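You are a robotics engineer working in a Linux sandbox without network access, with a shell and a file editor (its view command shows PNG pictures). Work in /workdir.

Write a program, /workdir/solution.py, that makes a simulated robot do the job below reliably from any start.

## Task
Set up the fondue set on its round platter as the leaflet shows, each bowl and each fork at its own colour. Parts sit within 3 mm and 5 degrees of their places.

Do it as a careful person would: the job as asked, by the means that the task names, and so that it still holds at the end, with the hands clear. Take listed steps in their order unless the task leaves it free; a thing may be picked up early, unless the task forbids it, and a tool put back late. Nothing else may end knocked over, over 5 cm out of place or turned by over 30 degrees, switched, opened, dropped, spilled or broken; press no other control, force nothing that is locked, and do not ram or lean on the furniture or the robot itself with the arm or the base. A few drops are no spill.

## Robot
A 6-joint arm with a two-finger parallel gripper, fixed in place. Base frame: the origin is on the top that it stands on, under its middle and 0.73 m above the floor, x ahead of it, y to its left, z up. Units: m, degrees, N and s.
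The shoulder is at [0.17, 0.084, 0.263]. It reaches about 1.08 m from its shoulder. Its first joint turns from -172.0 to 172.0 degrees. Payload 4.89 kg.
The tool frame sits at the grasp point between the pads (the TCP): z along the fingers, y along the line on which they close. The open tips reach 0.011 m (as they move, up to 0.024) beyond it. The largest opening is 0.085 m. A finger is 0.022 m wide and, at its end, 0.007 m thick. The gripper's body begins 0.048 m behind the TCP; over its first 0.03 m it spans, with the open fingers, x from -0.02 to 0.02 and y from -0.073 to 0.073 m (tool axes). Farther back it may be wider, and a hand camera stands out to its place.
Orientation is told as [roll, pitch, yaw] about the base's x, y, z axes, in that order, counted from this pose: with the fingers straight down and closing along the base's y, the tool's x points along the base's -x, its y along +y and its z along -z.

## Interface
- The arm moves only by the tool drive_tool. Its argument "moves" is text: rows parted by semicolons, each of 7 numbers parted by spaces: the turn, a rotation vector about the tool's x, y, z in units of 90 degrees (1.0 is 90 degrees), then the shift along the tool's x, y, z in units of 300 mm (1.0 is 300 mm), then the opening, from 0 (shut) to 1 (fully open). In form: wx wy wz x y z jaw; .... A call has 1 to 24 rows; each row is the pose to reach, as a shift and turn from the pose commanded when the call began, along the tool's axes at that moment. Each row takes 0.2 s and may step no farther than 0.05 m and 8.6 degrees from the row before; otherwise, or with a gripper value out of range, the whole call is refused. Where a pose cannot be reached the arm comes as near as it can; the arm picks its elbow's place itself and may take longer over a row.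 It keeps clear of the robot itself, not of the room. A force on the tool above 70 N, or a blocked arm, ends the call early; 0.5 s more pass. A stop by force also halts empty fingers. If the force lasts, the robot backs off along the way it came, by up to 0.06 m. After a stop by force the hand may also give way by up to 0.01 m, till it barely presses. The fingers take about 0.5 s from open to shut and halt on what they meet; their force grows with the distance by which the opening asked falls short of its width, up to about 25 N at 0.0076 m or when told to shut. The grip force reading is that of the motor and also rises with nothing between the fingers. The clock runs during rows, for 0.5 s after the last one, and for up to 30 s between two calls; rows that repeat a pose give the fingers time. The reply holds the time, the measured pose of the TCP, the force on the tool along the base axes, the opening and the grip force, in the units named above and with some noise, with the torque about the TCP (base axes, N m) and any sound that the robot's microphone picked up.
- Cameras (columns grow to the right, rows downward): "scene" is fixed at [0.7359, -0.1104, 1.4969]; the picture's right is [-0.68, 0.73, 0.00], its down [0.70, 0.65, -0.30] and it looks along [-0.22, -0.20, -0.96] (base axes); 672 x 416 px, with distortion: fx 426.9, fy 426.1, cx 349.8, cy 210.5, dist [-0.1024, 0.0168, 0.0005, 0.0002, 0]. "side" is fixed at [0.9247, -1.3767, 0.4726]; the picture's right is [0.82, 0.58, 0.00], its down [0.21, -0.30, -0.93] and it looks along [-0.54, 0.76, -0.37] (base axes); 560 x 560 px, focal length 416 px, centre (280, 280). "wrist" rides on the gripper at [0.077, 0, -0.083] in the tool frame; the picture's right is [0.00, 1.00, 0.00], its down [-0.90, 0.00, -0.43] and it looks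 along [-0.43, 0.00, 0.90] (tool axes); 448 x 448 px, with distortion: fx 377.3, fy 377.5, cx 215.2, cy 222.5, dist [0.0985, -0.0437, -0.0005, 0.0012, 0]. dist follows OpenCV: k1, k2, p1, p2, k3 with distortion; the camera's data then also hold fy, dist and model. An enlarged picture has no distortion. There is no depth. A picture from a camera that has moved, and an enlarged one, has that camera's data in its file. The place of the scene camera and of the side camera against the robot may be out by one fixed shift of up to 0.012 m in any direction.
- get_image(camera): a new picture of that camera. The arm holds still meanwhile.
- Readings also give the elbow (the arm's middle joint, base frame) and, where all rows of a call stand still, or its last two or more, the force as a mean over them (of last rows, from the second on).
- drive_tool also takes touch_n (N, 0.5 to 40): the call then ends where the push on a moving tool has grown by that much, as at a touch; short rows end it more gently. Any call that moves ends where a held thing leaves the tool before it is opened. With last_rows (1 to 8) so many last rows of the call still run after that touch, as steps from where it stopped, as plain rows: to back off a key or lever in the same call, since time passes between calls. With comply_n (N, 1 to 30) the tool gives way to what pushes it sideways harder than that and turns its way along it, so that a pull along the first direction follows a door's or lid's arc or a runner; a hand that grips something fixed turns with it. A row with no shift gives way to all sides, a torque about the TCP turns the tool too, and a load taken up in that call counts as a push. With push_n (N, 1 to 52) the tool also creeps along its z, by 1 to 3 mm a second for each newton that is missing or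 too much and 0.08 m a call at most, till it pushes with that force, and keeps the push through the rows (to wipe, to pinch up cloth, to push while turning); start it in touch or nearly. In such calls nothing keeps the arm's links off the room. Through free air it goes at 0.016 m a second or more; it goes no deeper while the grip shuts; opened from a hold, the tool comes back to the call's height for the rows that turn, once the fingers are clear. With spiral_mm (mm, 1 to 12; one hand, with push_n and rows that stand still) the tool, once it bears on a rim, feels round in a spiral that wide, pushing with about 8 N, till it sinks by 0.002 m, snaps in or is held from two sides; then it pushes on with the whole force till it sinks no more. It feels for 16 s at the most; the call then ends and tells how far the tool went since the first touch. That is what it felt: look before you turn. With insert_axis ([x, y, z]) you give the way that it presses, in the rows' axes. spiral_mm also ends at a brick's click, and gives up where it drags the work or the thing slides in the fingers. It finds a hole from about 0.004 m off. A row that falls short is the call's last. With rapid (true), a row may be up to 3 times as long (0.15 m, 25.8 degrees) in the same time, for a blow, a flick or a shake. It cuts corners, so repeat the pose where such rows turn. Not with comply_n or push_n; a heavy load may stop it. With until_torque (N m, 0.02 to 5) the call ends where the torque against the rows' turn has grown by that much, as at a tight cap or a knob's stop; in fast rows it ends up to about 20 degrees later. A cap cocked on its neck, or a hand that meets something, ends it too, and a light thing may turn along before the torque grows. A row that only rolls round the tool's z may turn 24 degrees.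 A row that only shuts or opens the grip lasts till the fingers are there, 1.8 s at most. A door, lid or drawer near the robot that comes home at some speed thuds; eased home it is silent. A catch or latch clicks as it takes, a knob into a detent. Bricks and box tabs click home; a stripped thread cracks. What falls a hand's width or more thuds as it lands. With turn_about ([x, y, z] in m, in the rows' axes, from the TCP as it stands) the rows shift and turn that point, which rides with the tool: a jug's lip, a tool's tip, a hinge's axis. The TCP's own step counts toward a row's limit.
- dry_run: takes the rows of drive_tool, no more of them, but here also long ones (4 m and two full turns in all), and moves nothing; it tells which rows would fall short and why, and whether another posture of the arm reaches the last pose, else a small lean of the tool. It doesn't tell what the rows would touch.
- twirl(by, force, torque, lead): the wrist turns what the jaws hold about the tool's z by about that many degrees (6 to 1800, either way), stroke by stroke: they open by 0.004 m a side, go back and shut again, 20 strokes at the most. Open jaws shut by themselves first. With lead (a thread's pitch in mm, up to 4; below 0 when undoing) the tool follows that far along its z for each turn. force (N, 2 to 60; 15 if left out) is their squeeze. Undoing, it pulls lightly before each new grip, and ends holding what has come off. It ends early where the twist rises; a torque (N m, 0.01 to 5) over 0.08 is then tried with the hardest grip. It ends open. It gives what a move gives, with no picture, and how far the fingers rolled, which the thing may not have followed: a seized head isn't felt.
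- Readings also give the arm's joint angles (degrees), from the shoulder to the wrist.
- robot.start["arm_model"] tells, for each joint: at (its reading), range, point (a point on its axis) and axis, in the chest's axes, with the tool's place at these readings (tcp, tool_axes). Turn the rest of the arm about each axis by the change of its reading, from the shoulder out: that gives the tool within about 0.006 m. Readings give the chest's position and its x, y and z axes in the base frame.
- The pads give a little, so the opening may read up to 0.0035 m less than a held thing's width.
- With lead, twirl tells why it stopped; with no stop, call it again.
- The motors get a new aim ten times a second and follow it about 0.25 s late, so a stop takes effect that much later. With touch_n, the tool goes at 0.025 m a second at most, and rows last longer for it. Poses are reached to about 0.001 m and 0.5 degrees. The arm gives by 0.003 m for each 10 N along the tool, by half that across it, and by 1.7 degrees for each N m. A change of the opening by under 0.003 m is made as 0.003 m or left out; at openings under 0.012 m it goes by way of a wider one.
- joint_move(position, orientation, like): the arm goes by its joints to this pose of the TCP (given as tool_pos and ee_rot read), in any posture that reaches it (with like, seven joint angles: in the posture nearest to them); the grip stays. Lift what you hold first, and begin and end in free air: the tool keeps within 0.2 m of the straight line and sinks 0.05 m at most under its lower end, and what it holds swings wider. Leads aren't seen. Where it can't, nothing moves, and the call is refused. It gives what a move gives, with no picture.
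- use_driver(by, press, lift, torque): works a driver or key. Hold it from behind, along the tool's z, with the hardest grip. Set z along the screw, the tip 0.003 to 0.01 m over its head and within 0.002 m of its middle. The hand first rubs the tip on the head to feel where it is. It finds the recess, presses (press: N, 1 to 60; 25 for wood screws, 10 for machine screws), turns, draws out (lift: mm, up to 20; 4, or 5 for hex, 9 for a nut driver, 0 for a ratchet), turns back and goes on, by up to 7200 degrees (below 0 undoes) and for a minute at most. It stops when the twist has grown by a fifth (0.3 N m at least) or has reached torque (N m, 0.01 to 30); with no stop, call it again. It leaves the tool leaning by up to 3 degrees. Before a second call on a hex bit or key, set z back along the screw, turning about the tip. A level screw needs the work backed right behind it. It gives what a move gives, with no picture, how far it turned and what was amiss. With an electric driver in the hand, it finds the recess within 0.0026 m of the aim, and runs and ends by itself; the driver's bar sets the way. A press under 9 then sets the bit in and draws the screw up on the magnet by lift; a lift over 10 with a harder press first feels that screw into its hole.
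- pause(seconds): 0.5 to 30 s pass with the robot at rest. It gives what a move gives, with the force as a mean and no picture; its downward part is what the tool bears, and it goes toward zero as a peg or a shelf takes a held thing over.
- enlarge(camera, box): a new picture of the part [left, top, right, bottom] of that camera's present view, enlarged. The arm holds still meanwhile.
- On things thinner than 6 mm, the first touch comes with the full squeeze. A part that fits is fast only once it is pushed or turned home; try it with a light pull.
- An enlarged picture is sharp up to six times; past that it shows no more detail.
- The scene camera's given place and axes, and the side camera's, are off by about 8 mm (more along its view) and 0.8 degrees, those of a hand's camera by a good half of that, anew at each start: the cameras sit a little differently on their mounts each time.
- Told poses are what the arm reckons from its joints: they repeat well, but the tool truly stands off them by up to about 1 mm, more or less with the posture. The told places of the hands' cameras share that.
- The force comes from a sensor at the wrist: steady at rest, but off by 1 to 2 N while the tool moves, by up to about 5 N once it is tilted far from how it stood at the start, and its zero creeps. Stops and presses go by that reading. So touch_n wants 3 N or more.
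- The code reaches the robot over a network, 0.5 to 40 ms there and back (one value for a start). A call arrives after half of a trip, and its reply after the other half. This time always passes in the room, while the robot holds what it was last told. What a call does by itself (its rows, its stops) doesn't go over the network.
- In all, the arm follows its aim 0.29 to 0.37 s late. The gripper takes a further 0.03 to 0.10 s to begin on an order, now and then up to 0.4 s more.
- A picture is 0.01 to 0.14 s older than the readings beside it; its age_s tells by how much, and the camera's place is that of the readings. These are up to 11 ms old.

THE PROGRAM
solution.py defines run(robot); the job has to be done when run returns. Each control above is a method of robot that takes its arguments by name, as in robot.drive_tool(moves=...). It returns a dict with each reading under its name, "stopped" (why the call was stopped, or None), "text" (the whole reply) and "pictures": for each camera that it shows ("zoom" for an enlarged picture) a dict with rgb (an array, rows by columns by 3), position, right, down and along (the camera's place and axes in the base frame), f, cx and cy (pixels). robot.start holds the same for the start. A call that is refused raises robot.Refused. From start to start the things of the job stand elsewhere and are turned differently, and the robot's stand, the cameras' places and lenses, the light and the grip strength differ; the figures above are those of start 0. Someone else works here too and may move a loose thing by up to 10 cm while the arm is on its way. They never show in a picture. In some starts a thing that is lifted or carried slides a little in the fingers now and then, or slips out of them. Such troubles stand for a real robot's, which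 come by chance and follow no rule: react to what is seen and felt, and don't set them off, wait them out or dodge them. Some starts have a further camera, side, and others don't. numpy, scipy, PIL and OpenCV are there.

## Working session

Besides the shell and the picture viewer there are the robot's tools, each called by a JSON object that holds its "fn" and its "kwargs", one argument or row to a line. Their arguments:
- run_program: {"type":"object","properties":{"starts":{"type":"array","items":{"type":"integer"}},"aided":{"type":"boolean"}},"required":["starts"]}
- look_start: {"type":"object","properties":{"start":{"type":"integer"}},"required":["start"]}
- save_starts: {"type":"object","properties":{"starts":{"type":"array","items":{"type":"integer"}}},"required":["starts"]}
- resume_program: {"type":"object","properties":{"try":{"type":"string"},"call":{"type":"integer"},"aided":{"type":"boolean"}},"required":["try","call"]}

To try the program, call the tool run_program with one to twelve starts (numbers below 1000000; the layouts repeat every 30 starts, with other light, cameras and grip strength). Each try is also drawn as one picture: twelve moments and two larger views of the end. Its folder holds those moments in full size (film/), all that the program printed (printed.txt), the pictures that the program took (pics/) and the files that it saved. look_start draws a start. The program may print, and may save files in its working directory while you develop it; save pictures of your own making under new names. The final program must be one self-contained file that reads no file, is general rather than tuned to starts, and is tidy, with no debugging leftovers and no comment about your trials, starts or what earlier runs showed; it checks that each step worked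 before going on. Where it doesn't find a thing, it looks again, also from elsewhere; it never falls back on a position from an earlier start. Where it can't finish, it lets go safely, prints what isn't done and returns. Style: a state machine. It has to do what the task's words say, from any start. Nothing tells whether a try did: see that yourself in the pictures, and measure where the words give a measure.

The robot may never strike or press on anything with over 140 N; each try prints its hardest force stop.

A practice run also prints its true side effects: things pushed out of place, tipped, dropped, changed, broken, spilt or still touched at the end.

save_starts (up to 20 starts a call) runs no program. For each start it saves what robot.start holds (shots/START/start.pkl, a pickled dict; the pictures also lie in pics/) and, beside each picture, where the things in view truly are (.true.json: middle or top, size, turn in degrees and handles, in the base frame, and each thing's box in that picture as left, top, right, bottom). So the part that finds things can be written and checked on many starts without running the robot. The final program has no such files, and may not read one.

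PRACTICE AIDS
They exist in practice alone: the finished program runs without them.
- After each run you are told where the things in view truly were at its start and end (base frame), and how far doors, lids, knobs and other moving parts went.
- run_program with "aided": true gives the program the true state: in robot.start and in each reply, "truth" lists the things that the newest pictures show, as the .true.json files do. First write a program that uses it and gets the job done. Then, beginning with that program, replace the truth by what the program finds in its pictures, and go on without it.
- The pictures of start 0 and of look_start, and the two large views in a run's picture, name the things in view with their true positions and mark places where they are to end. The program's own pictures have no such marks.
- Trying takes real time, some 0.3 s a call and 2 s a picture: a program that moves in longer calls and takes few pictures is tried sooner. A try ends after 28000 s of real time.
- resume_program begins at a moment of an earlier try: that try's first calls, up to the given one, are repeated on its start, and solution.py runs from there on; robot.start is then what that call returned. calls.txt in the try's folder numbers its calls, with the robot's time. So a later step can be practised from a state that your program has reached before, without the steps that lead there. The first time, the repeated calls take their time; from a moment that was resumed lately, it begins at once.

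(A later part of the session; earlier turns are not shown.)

```bash
cd /workdir; cat src/h_task.py
```

```text
# ------------------------------------------------------------------ moving among the things and looking at them

class Worker:
    """The arm and its camera, with what they know of the table and of the part in the hand."""

    def __init__(self, robot):
        self.robot, self.arm, self.scene = robot, Arm(robot), Scene()
        self.camera = Camera(inverse(self.arm.pose) @ told_pose(robot.start["pictures"]["wrist"]))
        self.part = None
        self.in_hand = None
        self.held_gap = 0.0

    def picture(self):
        return View(self.robot.get_image(camera="wrist")["pictures"]["wrist"], self.arm.gap, self.camera)

    def close_up(self, view, point):
        middle = np.clip(view.project(point), 40, np.array(view.rgb.shape[1::-1]) - 40).astype(int)
        box = [int(value) for value in (*(middle - 40), *(middle + 40))]
        return View(self.robot.enlarge(camera="wrist", box=box)["pictures"]["zoom"], self.arm.gap, self.camera)

    def way_to(self, pose):
        if self.in_hand is None:
            return find_way(self.scene.space(), self.arm.aim, pose, self.arm.gap)
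        return find_way(self.scene.space(self.part), self.arm.aim, pose, self.arm.gap, (self.part.kind, self.in_hand))

    def travel(self, pose):
        way = self.way_to(pose)
        if way is None:
            raise Setback("there is no free way")
        self.arm.move(*way)

    def look(self, target, distance, yaw, pitch=25):
        """A picture of the target, from as near the wished viewpoint as there is room."""
        def cost(change):
            return abs(change[0]) / 40 + abs(change[1]) / 20 + abs(change[2] - 1) / 0.15

        space = self.scene.space()
        changes = sorted(itertools.product(range(-180, 180, 20), range(-45, 31, 15), (1, 0.85, 1.15, 0.7)), key=cost)
        poses = (self.camera.viewpoint(target, distance * factor, yaw + turn, pitch + lean)
                 for turn, lean, factor in changes)
        for pose in itertools.islice((pose for pose in poses if space.room([pose], self.arm.gap) > 0.016), 4):
            way = self.way_to(pose)
            if way is not None:
                self.arm.move(*way)
                return self.picture()
        raise Setback("there is no place to look from")

    def confirm(self, thing, views):
        if not self.scene.follow(thing, views):
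            thing.in_doubt = True
            raise Setback(f"the {thing.name} is not where it was seen")

    def is_holding(self):
        return self.in_hand is not None and abs(self.arm.gap - self.held_gap) < 0.004

    def check_hold(self):
        """Measures how the part sits in the fingers now; returns the pictures taken for it."""
        if not self.is_holding():
            raise Setback(f"the {self.part.name} has left the fingers")
        views = [self.picture()]
        self.part.pose = views[0].tool @ self.in_hand
        if self.part.kind == "fork":
            views.append(self.close_up(views[0], apply(self.part.pose, 0.012 * UP)))
        pose, rating = self.scene.in_hand(self.part, views)
        if rating < 0.3:
            raise Setback(f"the {self.part.name} does not show in the fingers as expected")
        self.part.pose, self.in_hand = pose, inverse(views[0].tool) @ pose
        return views

    def withdraw(self):
        """Draws the hand back from whatever it is at."""
        self.arm.shift(0.012 * UP, step=0.006)
        space = self.scene.space(self.part)
        ends = [backed_off(self.arm.aim, 0.06), shifted(self.arm.aim, 0.06 * UP), self.arm.aim]
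        self.arm.move(max(ends, key=lambda pose: min(space.room([pose], self.arm.gap), 0.01)), step=0.02)


# ------------------------------------------------------------------ the job

# The shoulder swings through the place of the forks. Their rack has to be drawn at least so far
# ahead for the arm to work at the platter, and for it to reach out to the large parts.
RACK_CLEAR_OF_PLATTER, RACK_CLEAR_OF_LARGE = 0.295, 0.38
HOOK_LEAN = 65.0
MOST_TRIES, MOST_SETBACKS = 7, 40

State = enum.Enum("State", "FIND_RACK FIND_PLATTER CALIBRATE SURVEY CHOOSE PULL_RACK APPROACH GRASP LIFT CARRY "
                           "LOWER INSERT RELEASE CHECK RECOVER RETURN_RACK FINISH DONE")


class Job(Worker):
    """The state machine: each state is the method of its name and returns the next state."""

    def __init__(self, robot):
        super().__init__(robot)
        self.rack_views, self.platter_views = [], []
        self.grip = self.turn = self.spot = self.origin = None
        self.pulled = 0.0
        self.setbacks = 0
        self.inspected = self.given_up = False

    def run(self):
        state = State.FIND_RACK
        while state is not State.DONE:
            state = self.step(state)

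    def step(self, state):
        try:
            return getattr(self, state.name.lower())()
        except (Setback, self.robot.Refused) as setback:
            print(f"{state.name}: {setback}")
            self.setbacks += 1
            self.given_up |= self.setbacks > MOST_SETBACKS
            return State.RECOVER if self.setbacks <= MOST_SETBACKS + 4 else State.FINISH

    def give_up(self, reason):
        print(f"Giving up: {reason}")
        self.given_up = True
        return State.RETURN_RACK

    @property
    def tray(self):
        return apply(self.scene.rack.pose, (0.13, 0, 0))

    @property
    def goal(self):
        return self.scene.goal(self.part) if self.spot is None else self.spot

    def setting_pose(self):
        """The tool pose that puts the part, as last seen in the fingers, on its goal."""
        return self.goal @ spun(self.turn) @ inverse(self.part.pose) @ self.arm.aim

    def errors(self, part):
        """How far the part is from its place: sideways, in height, in lean and in turn."""
        goal = self.scene.goal(part)
        offset = part.middle - middle_of(part.kind, goal)
        turn = wrap(yaw_of(part.pose) - yaw_of(goal), SYMMETRY[part.kind]) if part.kind in ("stand", "pot") else 0.0
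        return np.array([norm(offset[:2]), abs(offset[2]), tilt_of(part.pose), abs(turn)])

    def sits_well(self, part, leeway):
        """Whether the part is in its place; leeway goes from 0 (strict) to 1 (only just)."""
        if part.kind == "fork":
            strict, loose = [0.005, 0.005, 2.0, 1], [0.008, 0.005, 4.5, 1]
        else:
            strict, loose = [0.002, 0.0022, 3.0, 1.5], [0.003, 0.003, 4.5, 3.0]
        return (self.errors(part) < np.add(strict, min(leeway, 1) * np.subtract(loose, strict))).all()

    # -------------------------------------------------------------- getting to know the table

    def find_rack(self):
        scene = self.scene
        self.arm.shift(max(0.35 - self.arm.aim[2, 3], 0) * UP, step=0.04)
        for target in np.array([(0.36, -0.12, 0), (0.36, 0.15, 0), (0.55, -0.1, 0), (0.42, -0.25, 0), (0.2, 0.35, 0)]):
            views = [self.look(target, 0.6, 0)]
            if scene.search(scene.rack, views, target, 0.3, LIKELY):
                scene.search_rack(views)
                views += [self.look(self.tray, 0.5, -40), self.look(self.tray, 0.47, 10)]
                if scene.follow(scene.rack, views[1:], (0.012,)) or scene.follow(scene.rack, views[2:], (0.012,)):
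                    self.rack_views = views
                    return State.FIND_PLATTER
        scene.rack.pose = None
        return self.give_up("the forks' rack was not found")

    def find_platter(self):
        for bearing, yaw in ((-95, -70), (-95, -20), (-60, -40), (95, 60), (0, 0), (-115, -70)):
            target = self.tray + polar(0.33, bearing)
            self.platter_views = [self.look(target, 0.6, yaw, 5)]
            if self.scene.search(self.scene.platter, self.platter_views, target, 0.3):
                return State.CALIBRATE
        return self.give_up("the platter was not found")

    def calibrate(self):
        scene, views = self.scene, self.platter_views
        for distance, yaw, pitch in ((0.45, -90, 0), (0.35, -150, -10), (0.33, -30, 25), (0.3, 10, 45), (0.5, 180, -5)):
            views.append(self.look(scene.platter.position + 0.05 * UP, distance, yaw, pitch))
        scene.calibrate(self.camera, views)
        if min(scene.rate(scene.platter, scene.platter.pose, [view])[0] for view in views[1:]) < SURE:
            self.camera.error, scene.platter.pose = np.zeros(6), None
            raise Setback("the pictures of the platter do not agree")
        if not scene.search_leaflet(views):
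            views += [self.look(scene.platter.position + polar(0.15, bearing), 0.55, bearing, 0) for bearing in (180, -130)]
            scene.search_leaflet(views)
        for view in self.rack_views:
            view.maps.clear()
        scene.follow(scene.rack, self.rack_views, (0.012,))
        scene.search_rack(self.rack_views)
        self.search_parts(self.rack_views[1:], self.tray, 0.25)
        return State.SURVEY

    def search_parts(self, views, centre, span):
        """Looks in the pictures for everything that is in doubt, the plainly coloured things first."""
        scene = self.scene
        for thing in sorted(scene.things, key=lambda thing: thing.name in ("burner", "white bowl")):
            if not thing.in_doubt:
                continue
            if thing.pose is None:
                thing.looks += 1
                scene.search(thing, views, centre, span)
            elif scene.is_in_sight(thing, views) and scene.follow(thing, views, (0.005, 0.012)):
                thing.placed &= self.bears_a_part(thing) or self.sits_well(thing, 1)
            elif thing.looks and norm((thing.position - centre)[:2]) < span + 0.1 * thing.looks:
                thing.placed &= not scene.search(thing, views, centre, span)

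    def bears_a_part(self, thing):
        above = dict(burner="top", top="stand", stand="pot", pot="ring").get(thing.kind)
        return thing not in self.scene.parts or any(part.placed for part in self.scene.of_kind(above))

    def survey(self):
        """Looks for the first thing in doubt: where it was, then farther around, then all over the table."""
        scene = self.scene
        thing = next((thing for thing in scene.things if thing.in_doubt), None)
        if thing is None:
            return State.CHOOSE
        middle = scene.platter.position
        beyond = azimuth(middle - self.tray)
        places = [(place, 0.5, 0.27) for place in (
            self.tray, *(middle + polar(0.35, beyond + turn) for turn in (10, 45, -25)), middle,
            middle + polar(0.25, beyond + 100), self.tray, middle + polar(0.45, beyond + 10))]
        if thing.pose is not None:
            last = self.tray if thing is scene.rack else thing.position * [1, 1, 0]
            size = 0.45 if thing.kind in ("platter", "rack", "pot", "fork") else 0.33
            places = [(last + thing.middle[2] * UP, size, 0.13), (last, 0.45, 0.2)] + places
        if thing.placed and thing.looks >= 2:
            thing.in_doubt = False
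            return State.SURVEY
        if thing.looks >= len(places):
            return self.give_up(f"the {thing.name} was not found")
        target, distance, span = places[thing.looks]
        yaw = azimuth(target) + (-10, 50, -70)[thing.looks % 3]
        thing.looks += thing.pose is not None
        self.search_parts([self.look(target, distance, yaw + turn, 15) for turn in (-30, 30)], target, span)
        return State.SURVEY

    def doubt(self, point, distance):
        for thing in self.scene.known():
            is_held = thing is self.part and self.in_hand is not None
            if norm((thing.position - point)[:2]) < distance and not is_held and not (
                    thing.kind == "fork" and thing is not self.part and not thing.placed) and not (
                    thing.placed and self.bears_a_part(thing)):
                thing.in_doubt = True

    # -------------------------------------------------------------- deciding what comes next

    def choose(self):
        scene = self.scene
        self.part = self.spot = None
        due = next((step for step in scene.steps if not all(part.placed for part in step)), None)
        if due is None:
            if self.inspected:
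                return State.RETURN_RACK
            self.inspected = True
            self.doubt(scene.platter.position, 0.15)
            return State.SURVEY
        if self.pull_needed() > 0.008:
            strays = self.strays()
            if not strays:
                return State.PULL_RACK
            self.part = min(strays, key=lambda part: (part.tries, -part.position[0]))
        else:
            self.part = min((part for part in due if not part.placed), key=lambda part: (part.tries, -part.position[0]))
        if self.part.tries >= MOST_TRIES:
            return self.give_up(f"the {self.part.name} could not be set in its place")
        self.part.tries += 1
        if self.pull_needed() > 0.008:
            self.choose_spot()
        return State.APPROACH

    def pull_needed(self):
        is_late = all(part.placed for part in self.scene.of_kind("burner", "top", "bowl"))
        return (RACK_CLEAR_OF_LARGE if is_late else RACK_CLEAR_OF_PLATTER) - self.scene.rack.position[0]

    def strays(self):
        """The parts that the tray would shove along rather than carry."""
        back, found = inverse(self.scene.rack.pose), []
        for part in self.scene.known(self.scene.platter, *self.scene.borne_by(self.scene.rack), self.scene.rack):
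            x, y, _ = apply(back, part.position)
            radius = SOLIDS[part.kind][0][2]
            if not part.placed and 0 < x < TRAY[1] + self.pull_needed() + radius + 0.01 and abs(y) < TRAY[3] + radius:
                found.append(part)
        return found

    def choose_spot(self):
        space = self.scene.space(self.part)
        for spot in self.scene.free_spots(self.part, self.platter_views)[:30]:
            if choose_grip(space, self.part, spot, self.arm.aim) is not None:
                self.spot = spot
                return
        raise Setback(f"there is no free spot for the {self.part.name}")

    # -------------------------------------------------------------- making room for the shoulder

    def at_rack(self, ahead, height):
        return self.scene.rack.pose @ hand_pose((ahead, 0, height), 0, HOOK_LEAN)

    def pull_rack(self):
        """Hooks the finger tips over the rack, between the forks, and draws it ahead with its tray."""
        arm, rack = self.arm, self.scene.rack
        self.travel(self.at_rack(0.10, 0.14))
        arm.set_opening(0.052)
        self.confirm(rack, [self.picture()])
        arm.move(self.at_rack(0.05, 0.094), rest=0)
        if arm.feel(self.at_rack(-0.014, 0.094), 6, 0.005):
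            raise Setback("the fingers met something above the rack")
        if not arm.feel(self.at_rack(-0.014, 0.07)) or abs(arm.aim[2, 3] - 0.081) > 0.006:
            raise Setback("the fingers did not come down on the rack")
        distance, ahead = self.pull_needed() + 0.003, rack.pose[:3, 0]
        arm.shift((distance + 0.008) * ahead, step=0.004)
        self.pulled += distance
        self.scene.put(rack, shifted(rack.pose, distance * ahead))
        arm.shift(0.012 * UP, step=0.01)
        arm.shift(0.09 * ahead + 0.02 * UP)
        self.doubt(self.tray, 0.22)
        return State.SURVEY

    def return_rack(self):
        """Pushes the rack and its tray back to where they stood."""
        arm, rack = self.arm, self.scene.rack
        self.part = None
        if self.pulled < 0.015:
            return State.FINISH
        views = [self.look(self.tray, 0.4, 0)]
        if not (self.scene.follow(rack, views) or self.scene.search(rack, views, rack.position, 0.15, LIKELY)):
            raise Setback("the rack does not show")
        before, back = rack.position.copy(), -rack.pose[:3, 0]
        self.travel(self.at_rack(0.09, 0.10))
        arm.set_opening(0.07)
        arm.move(self.at_rack(0.055, 0.05), step=0.02, rest=0)
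        arm.feel(self.at_rack(0.02, 0.05))
        start = arm.aim[:3, 3]
        arm.feel(shifted(arm.aim, (self.pulled + 0.002) * back), 20, 0.005)
        self.scene.put(rack, shifted(rack.pose, arm.aim[:3, 3] - start))
        arm.shift(-0.05 * back + 0.03 * UP)
        self.scene.follow(rack, [self.look(self.tray, 0.4, 0)], (0.012,))
        self.pulled -= (rack.position - before) @ back
        if self.pulled > 0.03:
            raise Setback("the rack did not go all the way back")
        return State.FINISH

    # -------------------------------------------------------------- setting one part

    def approach(self):
        part, scene = self.part, self.scene
        opening = GRIPS[part.kind][1]
        if part.kind in LARGE:
            self.confirm(part, [self.look(part.middle, 0.36, azimuth(part.position) + turn, 10) for turn in (-40, 20)])
        for _ in range(3):
            self.grip = choose_grip(scene.space(part), part, self.goal, self.arm.aim)
            if self.grip is None:
                raise Setback(f"there is no room to take hold of the {part.name}")
            planned = part.pose @ self.grip
            self.travel(backed_off(planned, APPROACH))
            self.arm.set_opening(opening)
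            views = [self.picture()]
            self.confirm(part, views)
            pose = part.pose @ self.grip
            if norm(pose[:3, 3] - planned[:3, 3]) < 0.008 and room_to_work(scene.space(part), pose, opening, 0.07) > -0.001:
                return State.GRASP
        raise Setback(f"the {part.name} keeps showing somewhere else")

    def grasp(self):
        part, arm = self.part, self.arm
        pose = part.pose @ self.grip
        arm.move(backed_off(pose, 0.04), step=0.02, rest=0)
        if arm.feel(pose, 5, 0.005):
            raise Setback(f"the fingers met something on their way to the {part.name}")
        view = self.picture()
        if part.kind != "fork":
            self.confirm(part, [view])
        if norm((part.pose @ self.grip - pose)[:3, 3]) > 0.004:
            raise Setback(f"the {part.name} is not between the fingers")
        arm.set_opening(0)
        if abs(arm.gap - GRIPS[part.kind][0]) > 0.005 or arm.gap < 0.002:
            raise Setback(f"the fingers did not shut on the {part.name} as they should")
        self.origin, self.held_gap = part.pose, arm.gap
        self.in_hand, part.placed = inverse(view.tool) @ part.pose, False
        return State.LIFT

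    def lift(self):
        self.arm.shift((0.075 if self.part.kind == "fork" else 0.045) * UP, step=0.015)
        self.check_hold()
        return State.CARRY

    def sees_platter(self, views):
        """Follows the platter; under the ring it is hidden, and the pot tells whether it has stayed."""
        scene = self.scene
        if scene.is_in_sight(scene.platter, views):
            return scene.follow(scene.platter, views, (0.0025, 0.008))
        return self.part.kind == "ring" and scene.follow(scene.of_kind("pot")[0], views, (0.0025,))

    def carry(self):
        part, scene = self.part, self.scene
        self.turn = choose_release(scene.space(part), part.kind, self.in_hand, self.goal, self.arm.aim)[1]
        if self.turn is None:
            raise Setback(f"there is no room to let go of the {part.name}")
        self.check_hold()
        for height in (0.08, 0.16, 0.24):
            self.travel(shifted(self.setting_pose(), height * UP))
            views = self.check_hold()
            if self.spot is not None or self.sees_platter(views):
                return State.INSERT if part.kind == "fork" and self.spot is None else State.LOWER
            if scene.search(scene.platter, views[:1], scene.platter.position, 0.13) if height > 0.1 else False:
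                return State.CARRY
        raise Setback("the platter does not show")

    def line_up(self, height):
        """Brings the held part to the height over its goal; tells whether the goal has stayed where it was."""
        scene = self.scene
        for _ in range(4):
            self.arm.move(shifted(self.setting_pose(), height * UP), step=0.02)
            views = self.check_hold()
            if self.spot is None and scene.is_in_sight(scene.platter, views) and not self.sees_platter(views):
                return False
            if norm(shifted(self.setting_pose(), height * UP)[:3, 3] - self.arm.aim[:3, 3]) < 0.003:
                break
        return True

    def lower(self):
        arm, part, scene = self.arm, self.part, self.scene
        for allowed in (0.003, 0.007, 0.007):
            if not self.line_up(0.016):
                arm.shift(0.06 * UP)
                return State.CARRY
            target = self.setting_pose()
            arm.move(shifted(target, 0.013 * UP), rest=1)
            touched = arm.feel(shifted(target, -0.012 * UP))
            views = self.check_hold()
            if self.spot is not None and touched:
                return State.RELEASE
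            stayed = not scene.is_in_sight(scene.platter, views) or self.sees_platter(views)
            sideways, high = self.errors(part)[:2]
            if touched and stayed and sideways < 0.004 and high < allowed:
                return State.RELEASE
            arm.shift(0.016 * UP, step=0.008)
            self.check_hold()
        raise Setback(f"the {part.name} does not go down into its place")

    def insert(self):
        """Feeds the fork into its tube and stands it against the wall, where it stays upright."""
        arm = self.arm
        for _ in range(4):
            if not self.line_up(0.067):
                arm.shift(0.04 * UP)
                return State.CARRY
            target, flat_side = self.setting_pose(), (self.goal @ spun(self.turn))[:3, 1]
            arm.move(shifted(target, 0.066 * UP), rest=1)
            if not arm.feel(shifted(target, 0.004 * UP)) or arm.aim[2, 3] < target[2, 3] + 0.008:
                arm.shift(0.0042 * flat_side, step=0.002)
                if arm.feel(shifted(arm.aim, -0.012 * UP), step=0.0015):
                    self.part.pose = self.goal @ spun(self.turn)
                    return State.RELEASE
            arm.shift((target[2, 3] + 0.067 - arm.aim[2, 3]) * UP, step=0.01)
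            self.check_hold()
        raise Setback(f"the {self.part.name} does not go into its tube")

    def release(self):
        self.arm.set_opening(GRIPS[self.part.kind][1])
        self.in_hand = None
        self.arm.move(backed_off(self.arm.aim, APPROACH), step=0.02)
        return State.CHECK

    def check(self):
        part, scene = self.part, self.scene
        if part.kind in LARGE:
            views = [self.look(part.middle, 0.3, azimuth(part.position) + turn, 10) for turn in (20, -50)]
        else:
            views = [self.picture()]
        if self.spot is None:
            part.pose = self.goal @ spun(self.turn)
            self.confirm(scene.platter, views)
        self.confirm(part, views)
        if self.spot is None:
            part.placed = self.sits_well(part, (part.tries - 1) / 3)
        else:
            part.tries -= not self.given_up and part not in self.strays()
        return State.RETURN_RACK if self.given_up else State.CHOOSE

    # -------------------------------------------------------------- after a setback, and at the end

    def recover(self):
        """Gets the hand clear, then goes on with what it still holds or looks at the things again."""
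        arm, part, scene = self.arm, self.part, self.scene
        arm.move()
        if self.is_holding():
            part.tries += 1
            if part.tries < MOST_TRIES + 2 and self.setbacks < MOST_SETBACKS + 2:
                self.spot = self.origin if part.tries >= MOST_TRIES or self.given_up else self.spot
                arm.shift(0.03 * UP, step=0.01)
                return State.CARRY
            arm.feel(shifted(arm.aim, -arm.aim[2, 3] * UP))
        if self.in_hand is not None:
            below = middle_of(part.kind, arm.pose @ self.in_hand) * [1, 1, 0]
            part.pose = spun(yaw_of(arm.pose @ self.in_hand), below + scene.level_under(below) * UP)
            self.in_hand = None
        if part:
            part.in_doubt = True
            arm.set_opening(GRIPS[part.kind][1])
        self.withdraw()
        if scene.rack.pose is None or not self.rack_views:
            return State.FINISH if self.given_up else State.FIND_RACK
        if scene.platter.pose is None or len(self.platter_views) < 6:
            return State.FINISH if self.given_up else State.FIND_PLATTER
        self.doubt(arm.aim[:3, 3], 0.2)
        return State.RETURN_RACK if self.given_up else State.SURVEY

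    def finish(self):
        try:
            if self.in_hand is not None:
                self.arm.feel(shifted(self.arm.aim, -self.arm.aim[2, 3] * UP))
                self.arm.set_opening(GRIPS[self.part.kind][1])
            self.withdraw()
        except (Setback, self.robot.Refused) as setback:
            print(f"The hand could not be drawn back: {setback}")
        undone = [f"the {part.name} is not in its place" for part in self.scene.parts if not part.placed]
        if self.pulled > 0.03:
            undone.append("the forks' rack is not back where it stood")
        print("Not done: " + "; ".join(undone) if undone else "The fondue set is set up.")
        return State.DONE


def run(robot):
    Job(robot).run()
```

```bash
cd /workdir; cat src/a_geometry.py src/b_parts.py src/c_arm.py src/d_grasp.py
```

```text
"""Sets up the fondue set on its platter, in the leaflet's order, guided by the wrist camera.

Poses are 4 x 4 matrices in the base frame; lengths are in metres and angles in degrees.
A part's own frame has its origin in the middle of its foot and z along its axis.
"""
import enum
import functools
import itertools

import cv2
import numpy as np
from scipy.optimize import linear_sum_assignment
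from scipy.spatial.transform import Rotation


# ------------------------------------------------------------------ geometry

UP = np.array([0.0, 0.0, 1.0])
FINGERS_DOWN = np.diag([-1.0, 1.0, -1.0])
norm = np.linalg.norm


def unit(v):
    return np.asarray(v, float) / norm(v)


def wrap(angle, period=360.0):
    return (angle + period / 2) % period - period / 2


def polar(radius, angle, z=0.0):
    a = np.radians(angle)
    return np.array([radius * np.cos(a), radius * np.sin(a), z])


def azimuth(v):
    return np.degrees(np.arctan2(v[1], v[0]))


def rotation(vector):
    """Rotation matrix of a rotation vector given in degrees."""
    return cv2.Rodrigues(np.radians(np.asarray(vector, float)))[0]


def rotation_vector(matrix):
    return Rotation.from_matrix(matrix).as_rotvec(degrees=True)


def frame(position=(0, 0, 0), axes=np.eye(3)):
    pose = np.eye(4)
    pose[:3, :3], pose[:3, 3] = axes, position
    return pose


def spun(yaw, position=(0, 0, 0)):
    return frame(position, rotation(yaw * UP))


def inverse(pose):
    return frame(-pose[:3, :3].T @ pose[:3, 3], pose[:3, :3].T)


def apply(pose, points):
    return np.asarray(points, float) @ pose[:3, :3].T + pose[:3, 3]


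def shifted(pose, shift):
    return frame(pose[:3, 3] + shift, pose[:3, :3])


def swing(start, end):
    """Rotation vector of the shortest turn from one direction to another."""
    axis = np.cross(start, end)
    if norm(axis) < 1e-9:
        return np.zeros(3) if np.dot(start, end) > 0 else np.array([180.0, 0, 0])
    return unit(axis) * np.degrees(np.arctan2(norm(axis), np.dot(start, end)))


def tilt_of(pose):
    return norm(swing(UP, pose[:3, 2]))


def yaw_of(pose):
    return azimuth(rotation(swing(pose[:3, 2], UP)) @ pose[:3, 0])


def hand_pose(position, yaw, pitch=0.0, roll=0.0):
    """Fingers down, turned by yaw, then pitched about the closing line and rolled."""
    axes = rotation(yaw * UP) @ FINGERS_DOWN @ rotation([0, pitch, 0]) @ rotation([roll, 0, 0])
    return frame(position, axes)


def circle(radius, count, centre=(0, 0, 0), start=0.0):
    a = start + np.arange(count) * 2 * np.pi / count
    return np.stack([radius * np.cos(a), radius * np.sin(a), 0 * a], 1) + centre


def line_distance(points, start, end):
    line = end - start
    along = np.clip((points - start) @ line / (line @ line + 1e-12), 0, 1)
    return norm(points - start - along[:, None] * line, axis=1)


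def box_distance(points, low, high):
    """Signed distances (points by boxes) to boxes that lie along the axes."""
    outside = np.maximum(low - points[:, None], points[:, None] - high)
    return norm(np.maximum(outside, 0), axis=2) + np.minimum(outside.max(2), 0)


# ------------------------------------------------------------------ the set, as the leaflet shows it

SEAT_ANGLE = dict(red=90, purple=150, white=210, blue=270, yellow=30, green=330)
TUBE_ANGLE = dict(red=60, purple=120, white=180, blue=240, yellow=0, green=300)
LEG_ANGLES = (0, 120, 240)
SEAT_CIRCLE, TUBE_CIRCLE, LEG_CIRCLE = 0.1077, 0.1257, 0.059
PLATTER_TOP, TUBE_TOP = 0.022, 0.082
RACK_TOP, TRAY_TOP, FORK_LENGTH = 0.068, 0.008, 0.230
SLOTS = np.linspace(-0.1, 0.1, 6)
TRAY = (-0.035, 0.234, -0.154, 0.154)
LARGE = ("stand", "pot", "ring")


def upright(radius, bottom, top, at=(0, 0, 0)):
    return np.array(at) + bottom * UP, np.array(at) + top * UP, radius


# Rough solids for keeping clear: cylinders given by both ends and the radius.
SOLIDS = dict(
    burner=[upright(0.029, 0, 0.030)],
    top=[upright(0.030, 0, 0.009), upright(0.016, 0.009, 0.023)],
    bowl=[upright(0.029, 0, 0.036)],
    stand=[upright(0.066, 0.078, 0.088)] + [upright(0.004, 0, 0.08, polar(LEG_CIRCLE, a)) for a in LEG_ANGLES],
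    pot=[upright(0.070, 0, 0.085), (polar(0.07, 0, 0.0565), polar(0.16, 0, 0.0565), 0.012)],
    ring=[upright(0.064, 0, 0.014), upright(0.028, 0.014, 0.028)],
    fork=[upright(0.004, 0, 0.14), upright(0.008, 0.14, FORK_LENGTH)],
    platter=[upright(0.145, 0.015, 0.024)]
    + [upright(0.0075, 0.02, TUBE_TOP, polar(TUBE_CIRCLE, a)) for a in TUBE_ANGLE.values()],
    rack=[(np.array([x, -0.124, z]), np.array([x, 0.124, z]), 0.009) for x in (-0.009, 0.009)
          for z in (0.02, 0.04, 0.06)],
)
# Smallest turn about its axis that leaves a part looking the same (0: any turn does).
SYMMETRY = dict(burner=0, top=45, bowl=0, stand=120, pot=360, ring=60, fork=0, platter=360, rack=360)
HEIGHT = dict(burner=0.030, top=0.023, bowl=0.036, stand=0.088, pot=0.085, ring=0.028, fork=FORK_LENGTH,
              platter=PLATTER_TOP, rack=RACK_TOP)


def outline(solids):
    """Balls (x, y, z, radius) that trace the surface of a set of cylinders."""
    balls = []
    for start, end, radius in solids:
        levels = np.linspace(start, end, int(norm(end - start) / 0.014) + 2)
        if radius <= 0.012:
            balls += [[*level, radius] for level in levels]
            continue
        rings = [(level, radius) for level in levels] + [(end, r) for r in np.arange(0.01, radius - 0.01, 0.025)]
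        for level, r in rings:
            balls += [[*point, 0.001] for point in circle(r, int(r / 0.0022) + 6, level)]
    return np.array(balls)


OUTLINES = {kind: outline(solids) for kind, solids in SOLIDS.items()}
EXTENT = {kind: norm(balls[:, :3], axis=1).max() + 0.012 for kind, balls in OUTLINES.items()}


def top_of(kind, pose):
    return apply(pose, HEIGHT[kind] * UP)


def middle_of(kind, pose):
    return apply(pose, HEIGHT[kind] / 2 * UP)


class Thing:
    """A loose thing and where it was last seen."""

    def __init__(self, kind, colour=None):
        self.kind, self.colour = kind, colour
        self.name = f"{colour} {kind}" if colour else kind
        self.pose = None
        self.placed = False
        self.in_doubt = True
        self.looks = self.tries = 0

    @property
    def position(self):
        return self.pose[:3, 3]

    @property
    def middle(self):
        return middle_of(self.kind, self.pose)

    def balls(self):
        balls = OUTLINES[self.kind]
        return np.c_[apply(self.pose, balls[:, :3]), balls[:, 3]]

    def place_on_platter(self):
        """The thing's goal in the platter's frame."""
        if self.kind == "bowl":
            return frame(polar(SEAT_CIRCLE, SEAT_ANGLE[self.colour], PLATTER_TOP))
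        if self.kind == "fork":
            return frame(polar(TUBE_CIRCLE, TUBE_ANGLE[self.colour], PLATTER_TOP))
        height = dict(burner=0.0, top=0.0235, stand=0.0, pot=0.0805, ring=0.159)[self.kind]
        return spun(SEAT_ANGLE["green"] if self.kind == "pot" else 0, (PLATTER_TOP + height) * UP)


# ------------------------------------------------------------------ the arm's shape and its clearance

FULL_OPENING = 0.085
SHOULDER = np.array([0.06, 0.0, 0.263])
UPPER_ARM, FOREARM = 0.425, 0.392
LINK_RADII = np.array([0.080, 0.080, 0.065, 0.060, 0.046])
ARM_MARGIN = 0.008


def posture(pose):
    """Joint angles (1, 2, 4, 5, 6, 7) and the links' end points, or None out of reach."""
    tcp, x, y, z = pose[:3, 3], pose[:3, 0], pose[:3, 1], pose[:3, 2]
    wrist = tcp - 0.242 * z - SHOULDER
    if np.hypot(*wrist[:2]) < 0.2:
        return None
    j1 = np.arctan2(wrist[1], wrist[0]) - np.arcsin(0.134 / np.hypot(*wrist[:2]))
    ahead = np.array([np.cos(j1), np.sin(j1), 0])
    side = np.array([-ahead[1], ahead[0], 0])
    if abs(z @ side) > 0.95:
        return None
    link = unit(z[2] * -ahead + (z @ ahead) * UP)
    knuckle = wrist - 0.1 * link
    out, up = knuckle @ ahead, knuckle[2]
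    bend = (out ** 2 + up ** 2 - UPPER_ARM ** 2 - FOREARM ** 2) / (2 * UPPER_ARM * FOREARM)
    if not -0.92 < bend < 0.965:
        return None
    j4 = np.arccos(bend)
    j2 = np.arctan2(out, up) - np.arctan2(FOREARM * np.sin(j4), UPPER_ARM + FOREARM * bend)
    j5 = j2 + j4 + np.arctan2(link[2], link @ ahead)
    joints = np.degrees([j1, j2, j4, j5, np.arccos(z @ side), np.arctan2(y @ link, -x @ link)])
    if abs(joints[5]) > 168 or not -55 < joints[3] < 200:
        return None
    elbow = UPPER_ARM * (np.sin(j2) * ahead + np.cos(j2) * UP)
    links = [(0.138 * side, elbow + 0.138 * side), (elbow + 0.007 * side, knuckle - 0.127 * side),
             (knuckle - 0.127 * side, knuckle), (knuckle, wrist), (wrist, wrist + 0.11 * z)]
    return joints, np.array(links) + SHOULDER


def finger_reach(gap):
    """How far the finger tips stand out beyond the TCP."""
    return np.sqrt(0.0572 ** 2 - (gap / 2 - 0.005) ** 2) - 0.0332


def hand_boxes(gap):
    """Boxes in the tool frame, for y >= 0: pad, finger, linkage, body and camera mount."""
    tip, half = finger_reach(gap), gap / 2
    boxes = np.array([[-0.011, half, tip - 0.02, 0.011, half + 0.010, tip],
                      [-0.012, half, tip - 0.04, 0.012, half + 0.016, tip - 0.018],
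                      [-0.020, max(half - 0.012, 0), -0.05, 0.020, half + 0.031, tip - 0.036],
                      [-0.020, -0.1, -0.100, 0.020, 0.062 + 0.13 * gap, -0.048],
                      [-0.042, -0.1, -0.150, 0.042, 0.042, -0.075],
                      [-0.064, -0.1, -0.116, 0.103, 0.024, -0.072]])
    return boxes[:, :3], boxes[:, 3:]


def load_distance(solids, points):
    """Signed distances from points, given in a part's frame, to that part."""
    nearest = []
    for start, end, radius in solids:
        length = norm(end - start)
        along = (points - start) @ (end - start) / length
        across = norm(points - start - np.outer(along / length, end - start), axis=1)
        outside = np.stack([across - radius, np.maximum(-along, along - length)], 1)
        nearest.append(norm(np.maximum(outside, 0), axis=1) + np.minimum(outside.max(1), 0))
    return np.min(nearest, 0)


class Space:
    """Tells how much room the arm, the hand and a held part have among the obstacles."""

    def __init__(self, balls):
        self.points, self.radii = balls[:, :3], balls[:, 3]

    def arm_room(self, pose):
        found = posture(pose)
        if found is None:
            return -1.0
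        room = 1.0
        for (start, end), radius in zip(found[1], LINK_RADII):
            low = min(start[2], end[2])
            near = self.points[:, 2] > low - radius - 0.05
            gaps = line_distance(self.points[near], start, end) - self.radii[near]
            room = min(room, gaps.min(initial=low - TRAY_TOP) - radius - ARM_MARGIN)
        return room

    def hand_room(self, pose, gap):
        low, high = hand_boxes(gap)
        local = apply(inverse(pose), self.points)
        local[:, 1] = abs(local[:, 1])
        near = (abs(local - [0.02, 0, -0.06]) < [0.14, 0.13, 0.14]).all(1)
        gaps = box_distance(local[near], low, high).min(1) - self.radii[near]
        rise = pose[2, :3] * [1, -np.sign(pose[2, 1]), 1]
        lowest = pose[2, 3] + (np.where(rise > 0, low, high) @ rise).min()
        return gaps.min(initial=lowest + 0.005)

    def load_room(self, pose, kind):
        local = apply(inverse(pose), self.points)
        near = norm(local, axis=1) < 0.3
        gaps = load_distance(SOLIDS[kind], local[near]) - self.radii[near]
        balls = OUTLINES[kind]
        return gaps.min(initial=(apply(pose, balls[:, :3])[:, 2] - balls[:, 3]).min() - TRAY_TOP)

    def room(self, poses, gap, load=None, give_up=-0.02):
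        """The least room along the poses; load is (kind, the part's pose in the tool frame)."""
        least = 1.0
        for pose in poses:
            least = min(least, self.arm_room(pose))
            if least > give_up:
                least = min(least, self.hand_room(pose, gap))
            if least > give_up and load:
                least = min(least, self.load_room(pose @ load[1], load[0]))
            if least <= give_up:
                break
        return least


def lean_and_yaw(pose):
    """Splits the tool's orientation; the yaw is unwound as the last joint has to turn."""
    lean = swing(-UP, pose[:3, 2])
    yaw = azimuth(rotation(-lean) @ -pose[:3, 0])
    wrist = pose[:3, 3] - 0.242 * pose[:3, 2] - SHOULDER
    found = posture(pose)
    natural = found[0][0] - found[0][5] if found else azimuth(wrist) - 15
    return lean, natural + wrap(yaw - natural)


def between(start, end, step=0.045, turn=8.0):
    """Poses along the straight way from one pose (left out) to another."""
    (lean0, yaw0), (lean1, yaw1) = lean_and_yaw(start), lean_and_yaw(end)
    shift = end[:3, 3] - start[:3, 3]
    count = int(max(norm(shift) / step, (abs(yaw1 - yaw0) + norm(lean1 - lean0)) / turn) + 0.999)
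    return [frame(start[:3, 3] + f * shift,
                  rotation(lean0 + f * (lean1 - lean0)) @ rotation((yaw0 + f * (yaw1 - yaw0)) * UP) @ FINGERS_DOWN)
            for f in np.linspace(0, 1, max(count, 1) + 1)[1:]]


def along_way(corners, step=0.045, turn=8.0):
    return [pose for start, end in zip(corners, corners[1:]) for pose in between(start, end, step, turn)]


def detours(start, end):
    """Corners to put between two poses, from the shortest way to ever wider ones."""
    def at_height(pose, z):
        return shifted(pose, max(z - pose[2, 3], 0) * UP)

    yield []
    low, middle = min(start[2, 3], end[2, 3]), (start[:3, 3] + end[:3, 3]) / 2
    for z in low + np.array([0.015, 0.035, 0.07, 0.12, 0.18, 0.25, 0.32]):
        above_start, above_end = at_height(start, z), at_height(end, z)
        yield [above_start, above_end]
        halfway = between(above_start, above_end, 0.01)
        for out in (0.07, 0.15):
            yield [above_start, shifted(halfway[len(halfway) // 2], [out, 0, 0]), above_end]
    random = np.random.default_rng(0)
    for _ in range(120):
        z = low + random.uniform(0.02, 0.32)
        via = [*(middle[:2] + random.normal([0.06, 0], 0.1)), z]
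        yield [at_height(start, z * random.integers(2)), frame(via, start[:3, :3]),
               frame(via, end[:3, :3]), at_height(end, z * random.integers(2))]


def find_way(space, start, end, gap, load=None):
    """Corners of a short way between two poses, or None. Only near its ends may it be tight."""
    ends = [(pose[:3, 3], max(space.room([pose], gap, load), -0.03)) for pose in (start, end)]
    if ends[1][1] < 0:
        return None
    for wanted in (0.014, 0.004):
        for vias in detours(start, end):
            corners = [start]
            for pose in vias + [end]:
                if not np.allclose(pose, corners[-1], atol=1e-4):
                    corners.append(pose)
            if all(space.room([pose], gap, load)
                   >= min(wanted, *(room - 0.002 + 15 * wanted * norm(pose[:3, 3] - at) for at, room in ends))
                   for pose in along_way(corners, 0.015, 5.0)):
                return corners[1:]
    return None


# ------------------------------------------------------------------ driving the arm

class Setback(Exception):
    """A step did not go as planned."""


class Arm:
    """Drives the tool by absolute poses and keeps track of the pose last commanded."""

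    def __init__(self, robot):
        self.robot = robot
        self.read(robot.start)
        self.aim = self.pose
        self.opening = min(self.gap, FULL_OPENING)

    def read(self, reply):
        axes = Rotation.from_euler("xyz", reply["ee_rot"], degrees=True).as_matrix() @ FINGERS_DOWN
        self.pose = frame(reply["tool_pos"], axes)
        self.gap = reply["finger_gap"]

    def drive(self, poses, **options):
        """Runs through the poses, one to a row; tells whether a touch ended it early."""
        while poses:
            back = inverse(self.aim)
            batch = list(itertools.takewhile(lambda pose: np.trace(back[:3, :3] @ pose[:3, :3]) > -0.9, poses[:24]))
            poses = poses[len(batch):]
            rows = [[*rotation_vector(step[:3, :3]) / 90, *step[:3, 3] / 0.3, self.opening / FULL_OPENING]
                    for step in (back @ pose for pose in batch)]
            moves = ";".join(" ".join(f"{value:.5f}" for value in row) for row in rows)
            reply = self.robot.drive_tool(moves=moves, **options)
            self.read(reply)
            stopped = reply["stopped"]
            if stopped and "row's line" in stopped:
                line = batch[-1][:3, 3] - self.aim[:3, 3]
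                done = (self.pose[:3, 3] - self.aim[:3, 3]) @ line / (line @ line + 1e-12)
                self.aim = shifted(self.aim, done * line)
                return True
            if stopped or "out of reach" in reply["text"] or norm(batch[-1][:3, 3] - self.pose[:3, 3]) > 0.015:
                self.aim = self.pose
                raise Setback(stopped or "the arm fell short")
            self.aim = batch[-1]
        return False

    def move(self, *corners, step=0.045, turn=8.0, rest=2, **options):
        poses = along_way([self.aim, *corners], step, turn) or [self.aim]
        return self.drive(poses + poses[-1:] * rest, **options)

    def shift(self, shift, step=0.02):
        self.move(shifted(self.aim, shift), step=step)

    def feel(self, pose, force=3.0, step=0.003):
        """Creeps toward the pose; tells whether it met something on the way."""
        return self.move(pose, step=step, rest=0, touch_n=force)

    def set_opening(self, opening):
        self.opening = float(np.clip(opening, 0, FULL_OPENING))
        self.drive([self.aim] * 3)


# ------------------------------------------------------------------ choosing how to hold a part

# Width between the pads, opening on the way in, and the lowest level the finger tips may reach.
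GRIPS = dict(burner=(0.058, 0.070, 0.011), top=(0.031, 0.046, 0.0115), bowl=(0.058, 0.070, 0.013),
             stand=(0.014, 0.034, 0.070), pot=(0.003, 0.026, 0.060), ring=(0.055, 0.072, 0.0165),
             fork=(0.012, 0.027, 0.198))
APPROACH = 0.06


def grips_for(kind):
    """Tool poses in the part's frame that hold it, with a cost for the less steady ones."""
    width, _, floor = GRIPS[kind]
    for pitch in (0, 15, -15, 25, -25, 35, -35, 45, -45):
        lean = np.radians(pitch)
        height = floor + finger_reach(width) * np.cos(lean) + 0.011 * abs(np.sin(lean))
        cost = abs(pitch) / 45 + 0.1 * (pitch < 0)
        for yaw in (90, 270) if kind == "fork" else range(0, 360, 15):
            if kind not in ("stand", "pot"):
                yield hand_pose(height * UP, yaw, pitch), cost
            elif kind == "stand" or abs(wrap(yaw)) > 40:
                for side in (90, -90):
                    rim = LEG_CIRCLE if kind == "stand" else 0.061
                    yield hand_pose(polar(rim, yaw, height), yaw + side, pitch), cost


def backed_off(pose, distance):
    return shifted(pose, -distance * pose[:3, 2])


def room_to_work(space, pose, opening, rise):
    """Room for going in to the pose, opening or shutting there, and lifting."""
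    poses = [pose, backed_off(pose, 0.02), backed_off(pose, APPROACH), shifted(pose, rise / 2 * UP),
             shifted(pose, rise * UP)]
    return space.room(poses, opening, give_up=0.0)


def choose_release(space, kind, in_hand, goal, present):
    """Of the turns that leave the goal the same, the one with good room and little turning: score and turn."""
    best = (-np.inf, None)
    present_yaw = lean_and_yaw(present)[1]
    for turn in range(0, 360, SYMMETRY[kind] or 15):
        pose = goal @ spun(turn) @ inverse(in_hand)
        room = room_to_work(space, pose, GRIPS[kind][1], 0.07)
        score = min(room, 0.012) / 0.003 - abs(lean_and_yaw(pose)[1] - present_yaw) / 240
        if room > 0 and score > best[0]:
            best = (score, turn)
    return best


def choose_grip(space, thing, goal, present):
    """The grip that leaves the most room both where the part is and where it is to go."""
    present_yaw = lean_and_yaw(present)[1]
    ranked = []
    for grip, cost in grips_for(thing.kind):
        pose = thing.pose @ grip
        room = room_to_work(space, pose, GRIPS[thing.kind][1], 0.07)
        if room > 0:
            ranked.append((min(room, 0.012) / 0.003 - cost - abs(lean_and_yaw(pose)[1] - present_yaw) / 480, grip))
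    best, best_score = None, -np.inf
    for score, grip in sorted(ranked, key=lambda entry: -entry[0])[:80]:
        if score + 4 <= best_score + 0.15:
            break
        score += choose_release(space, thing.kind, inverse(grip), goal, thing.pose @ grip)[0]
        if score > best_score:
            best, best_score = grip, score
    return best
```

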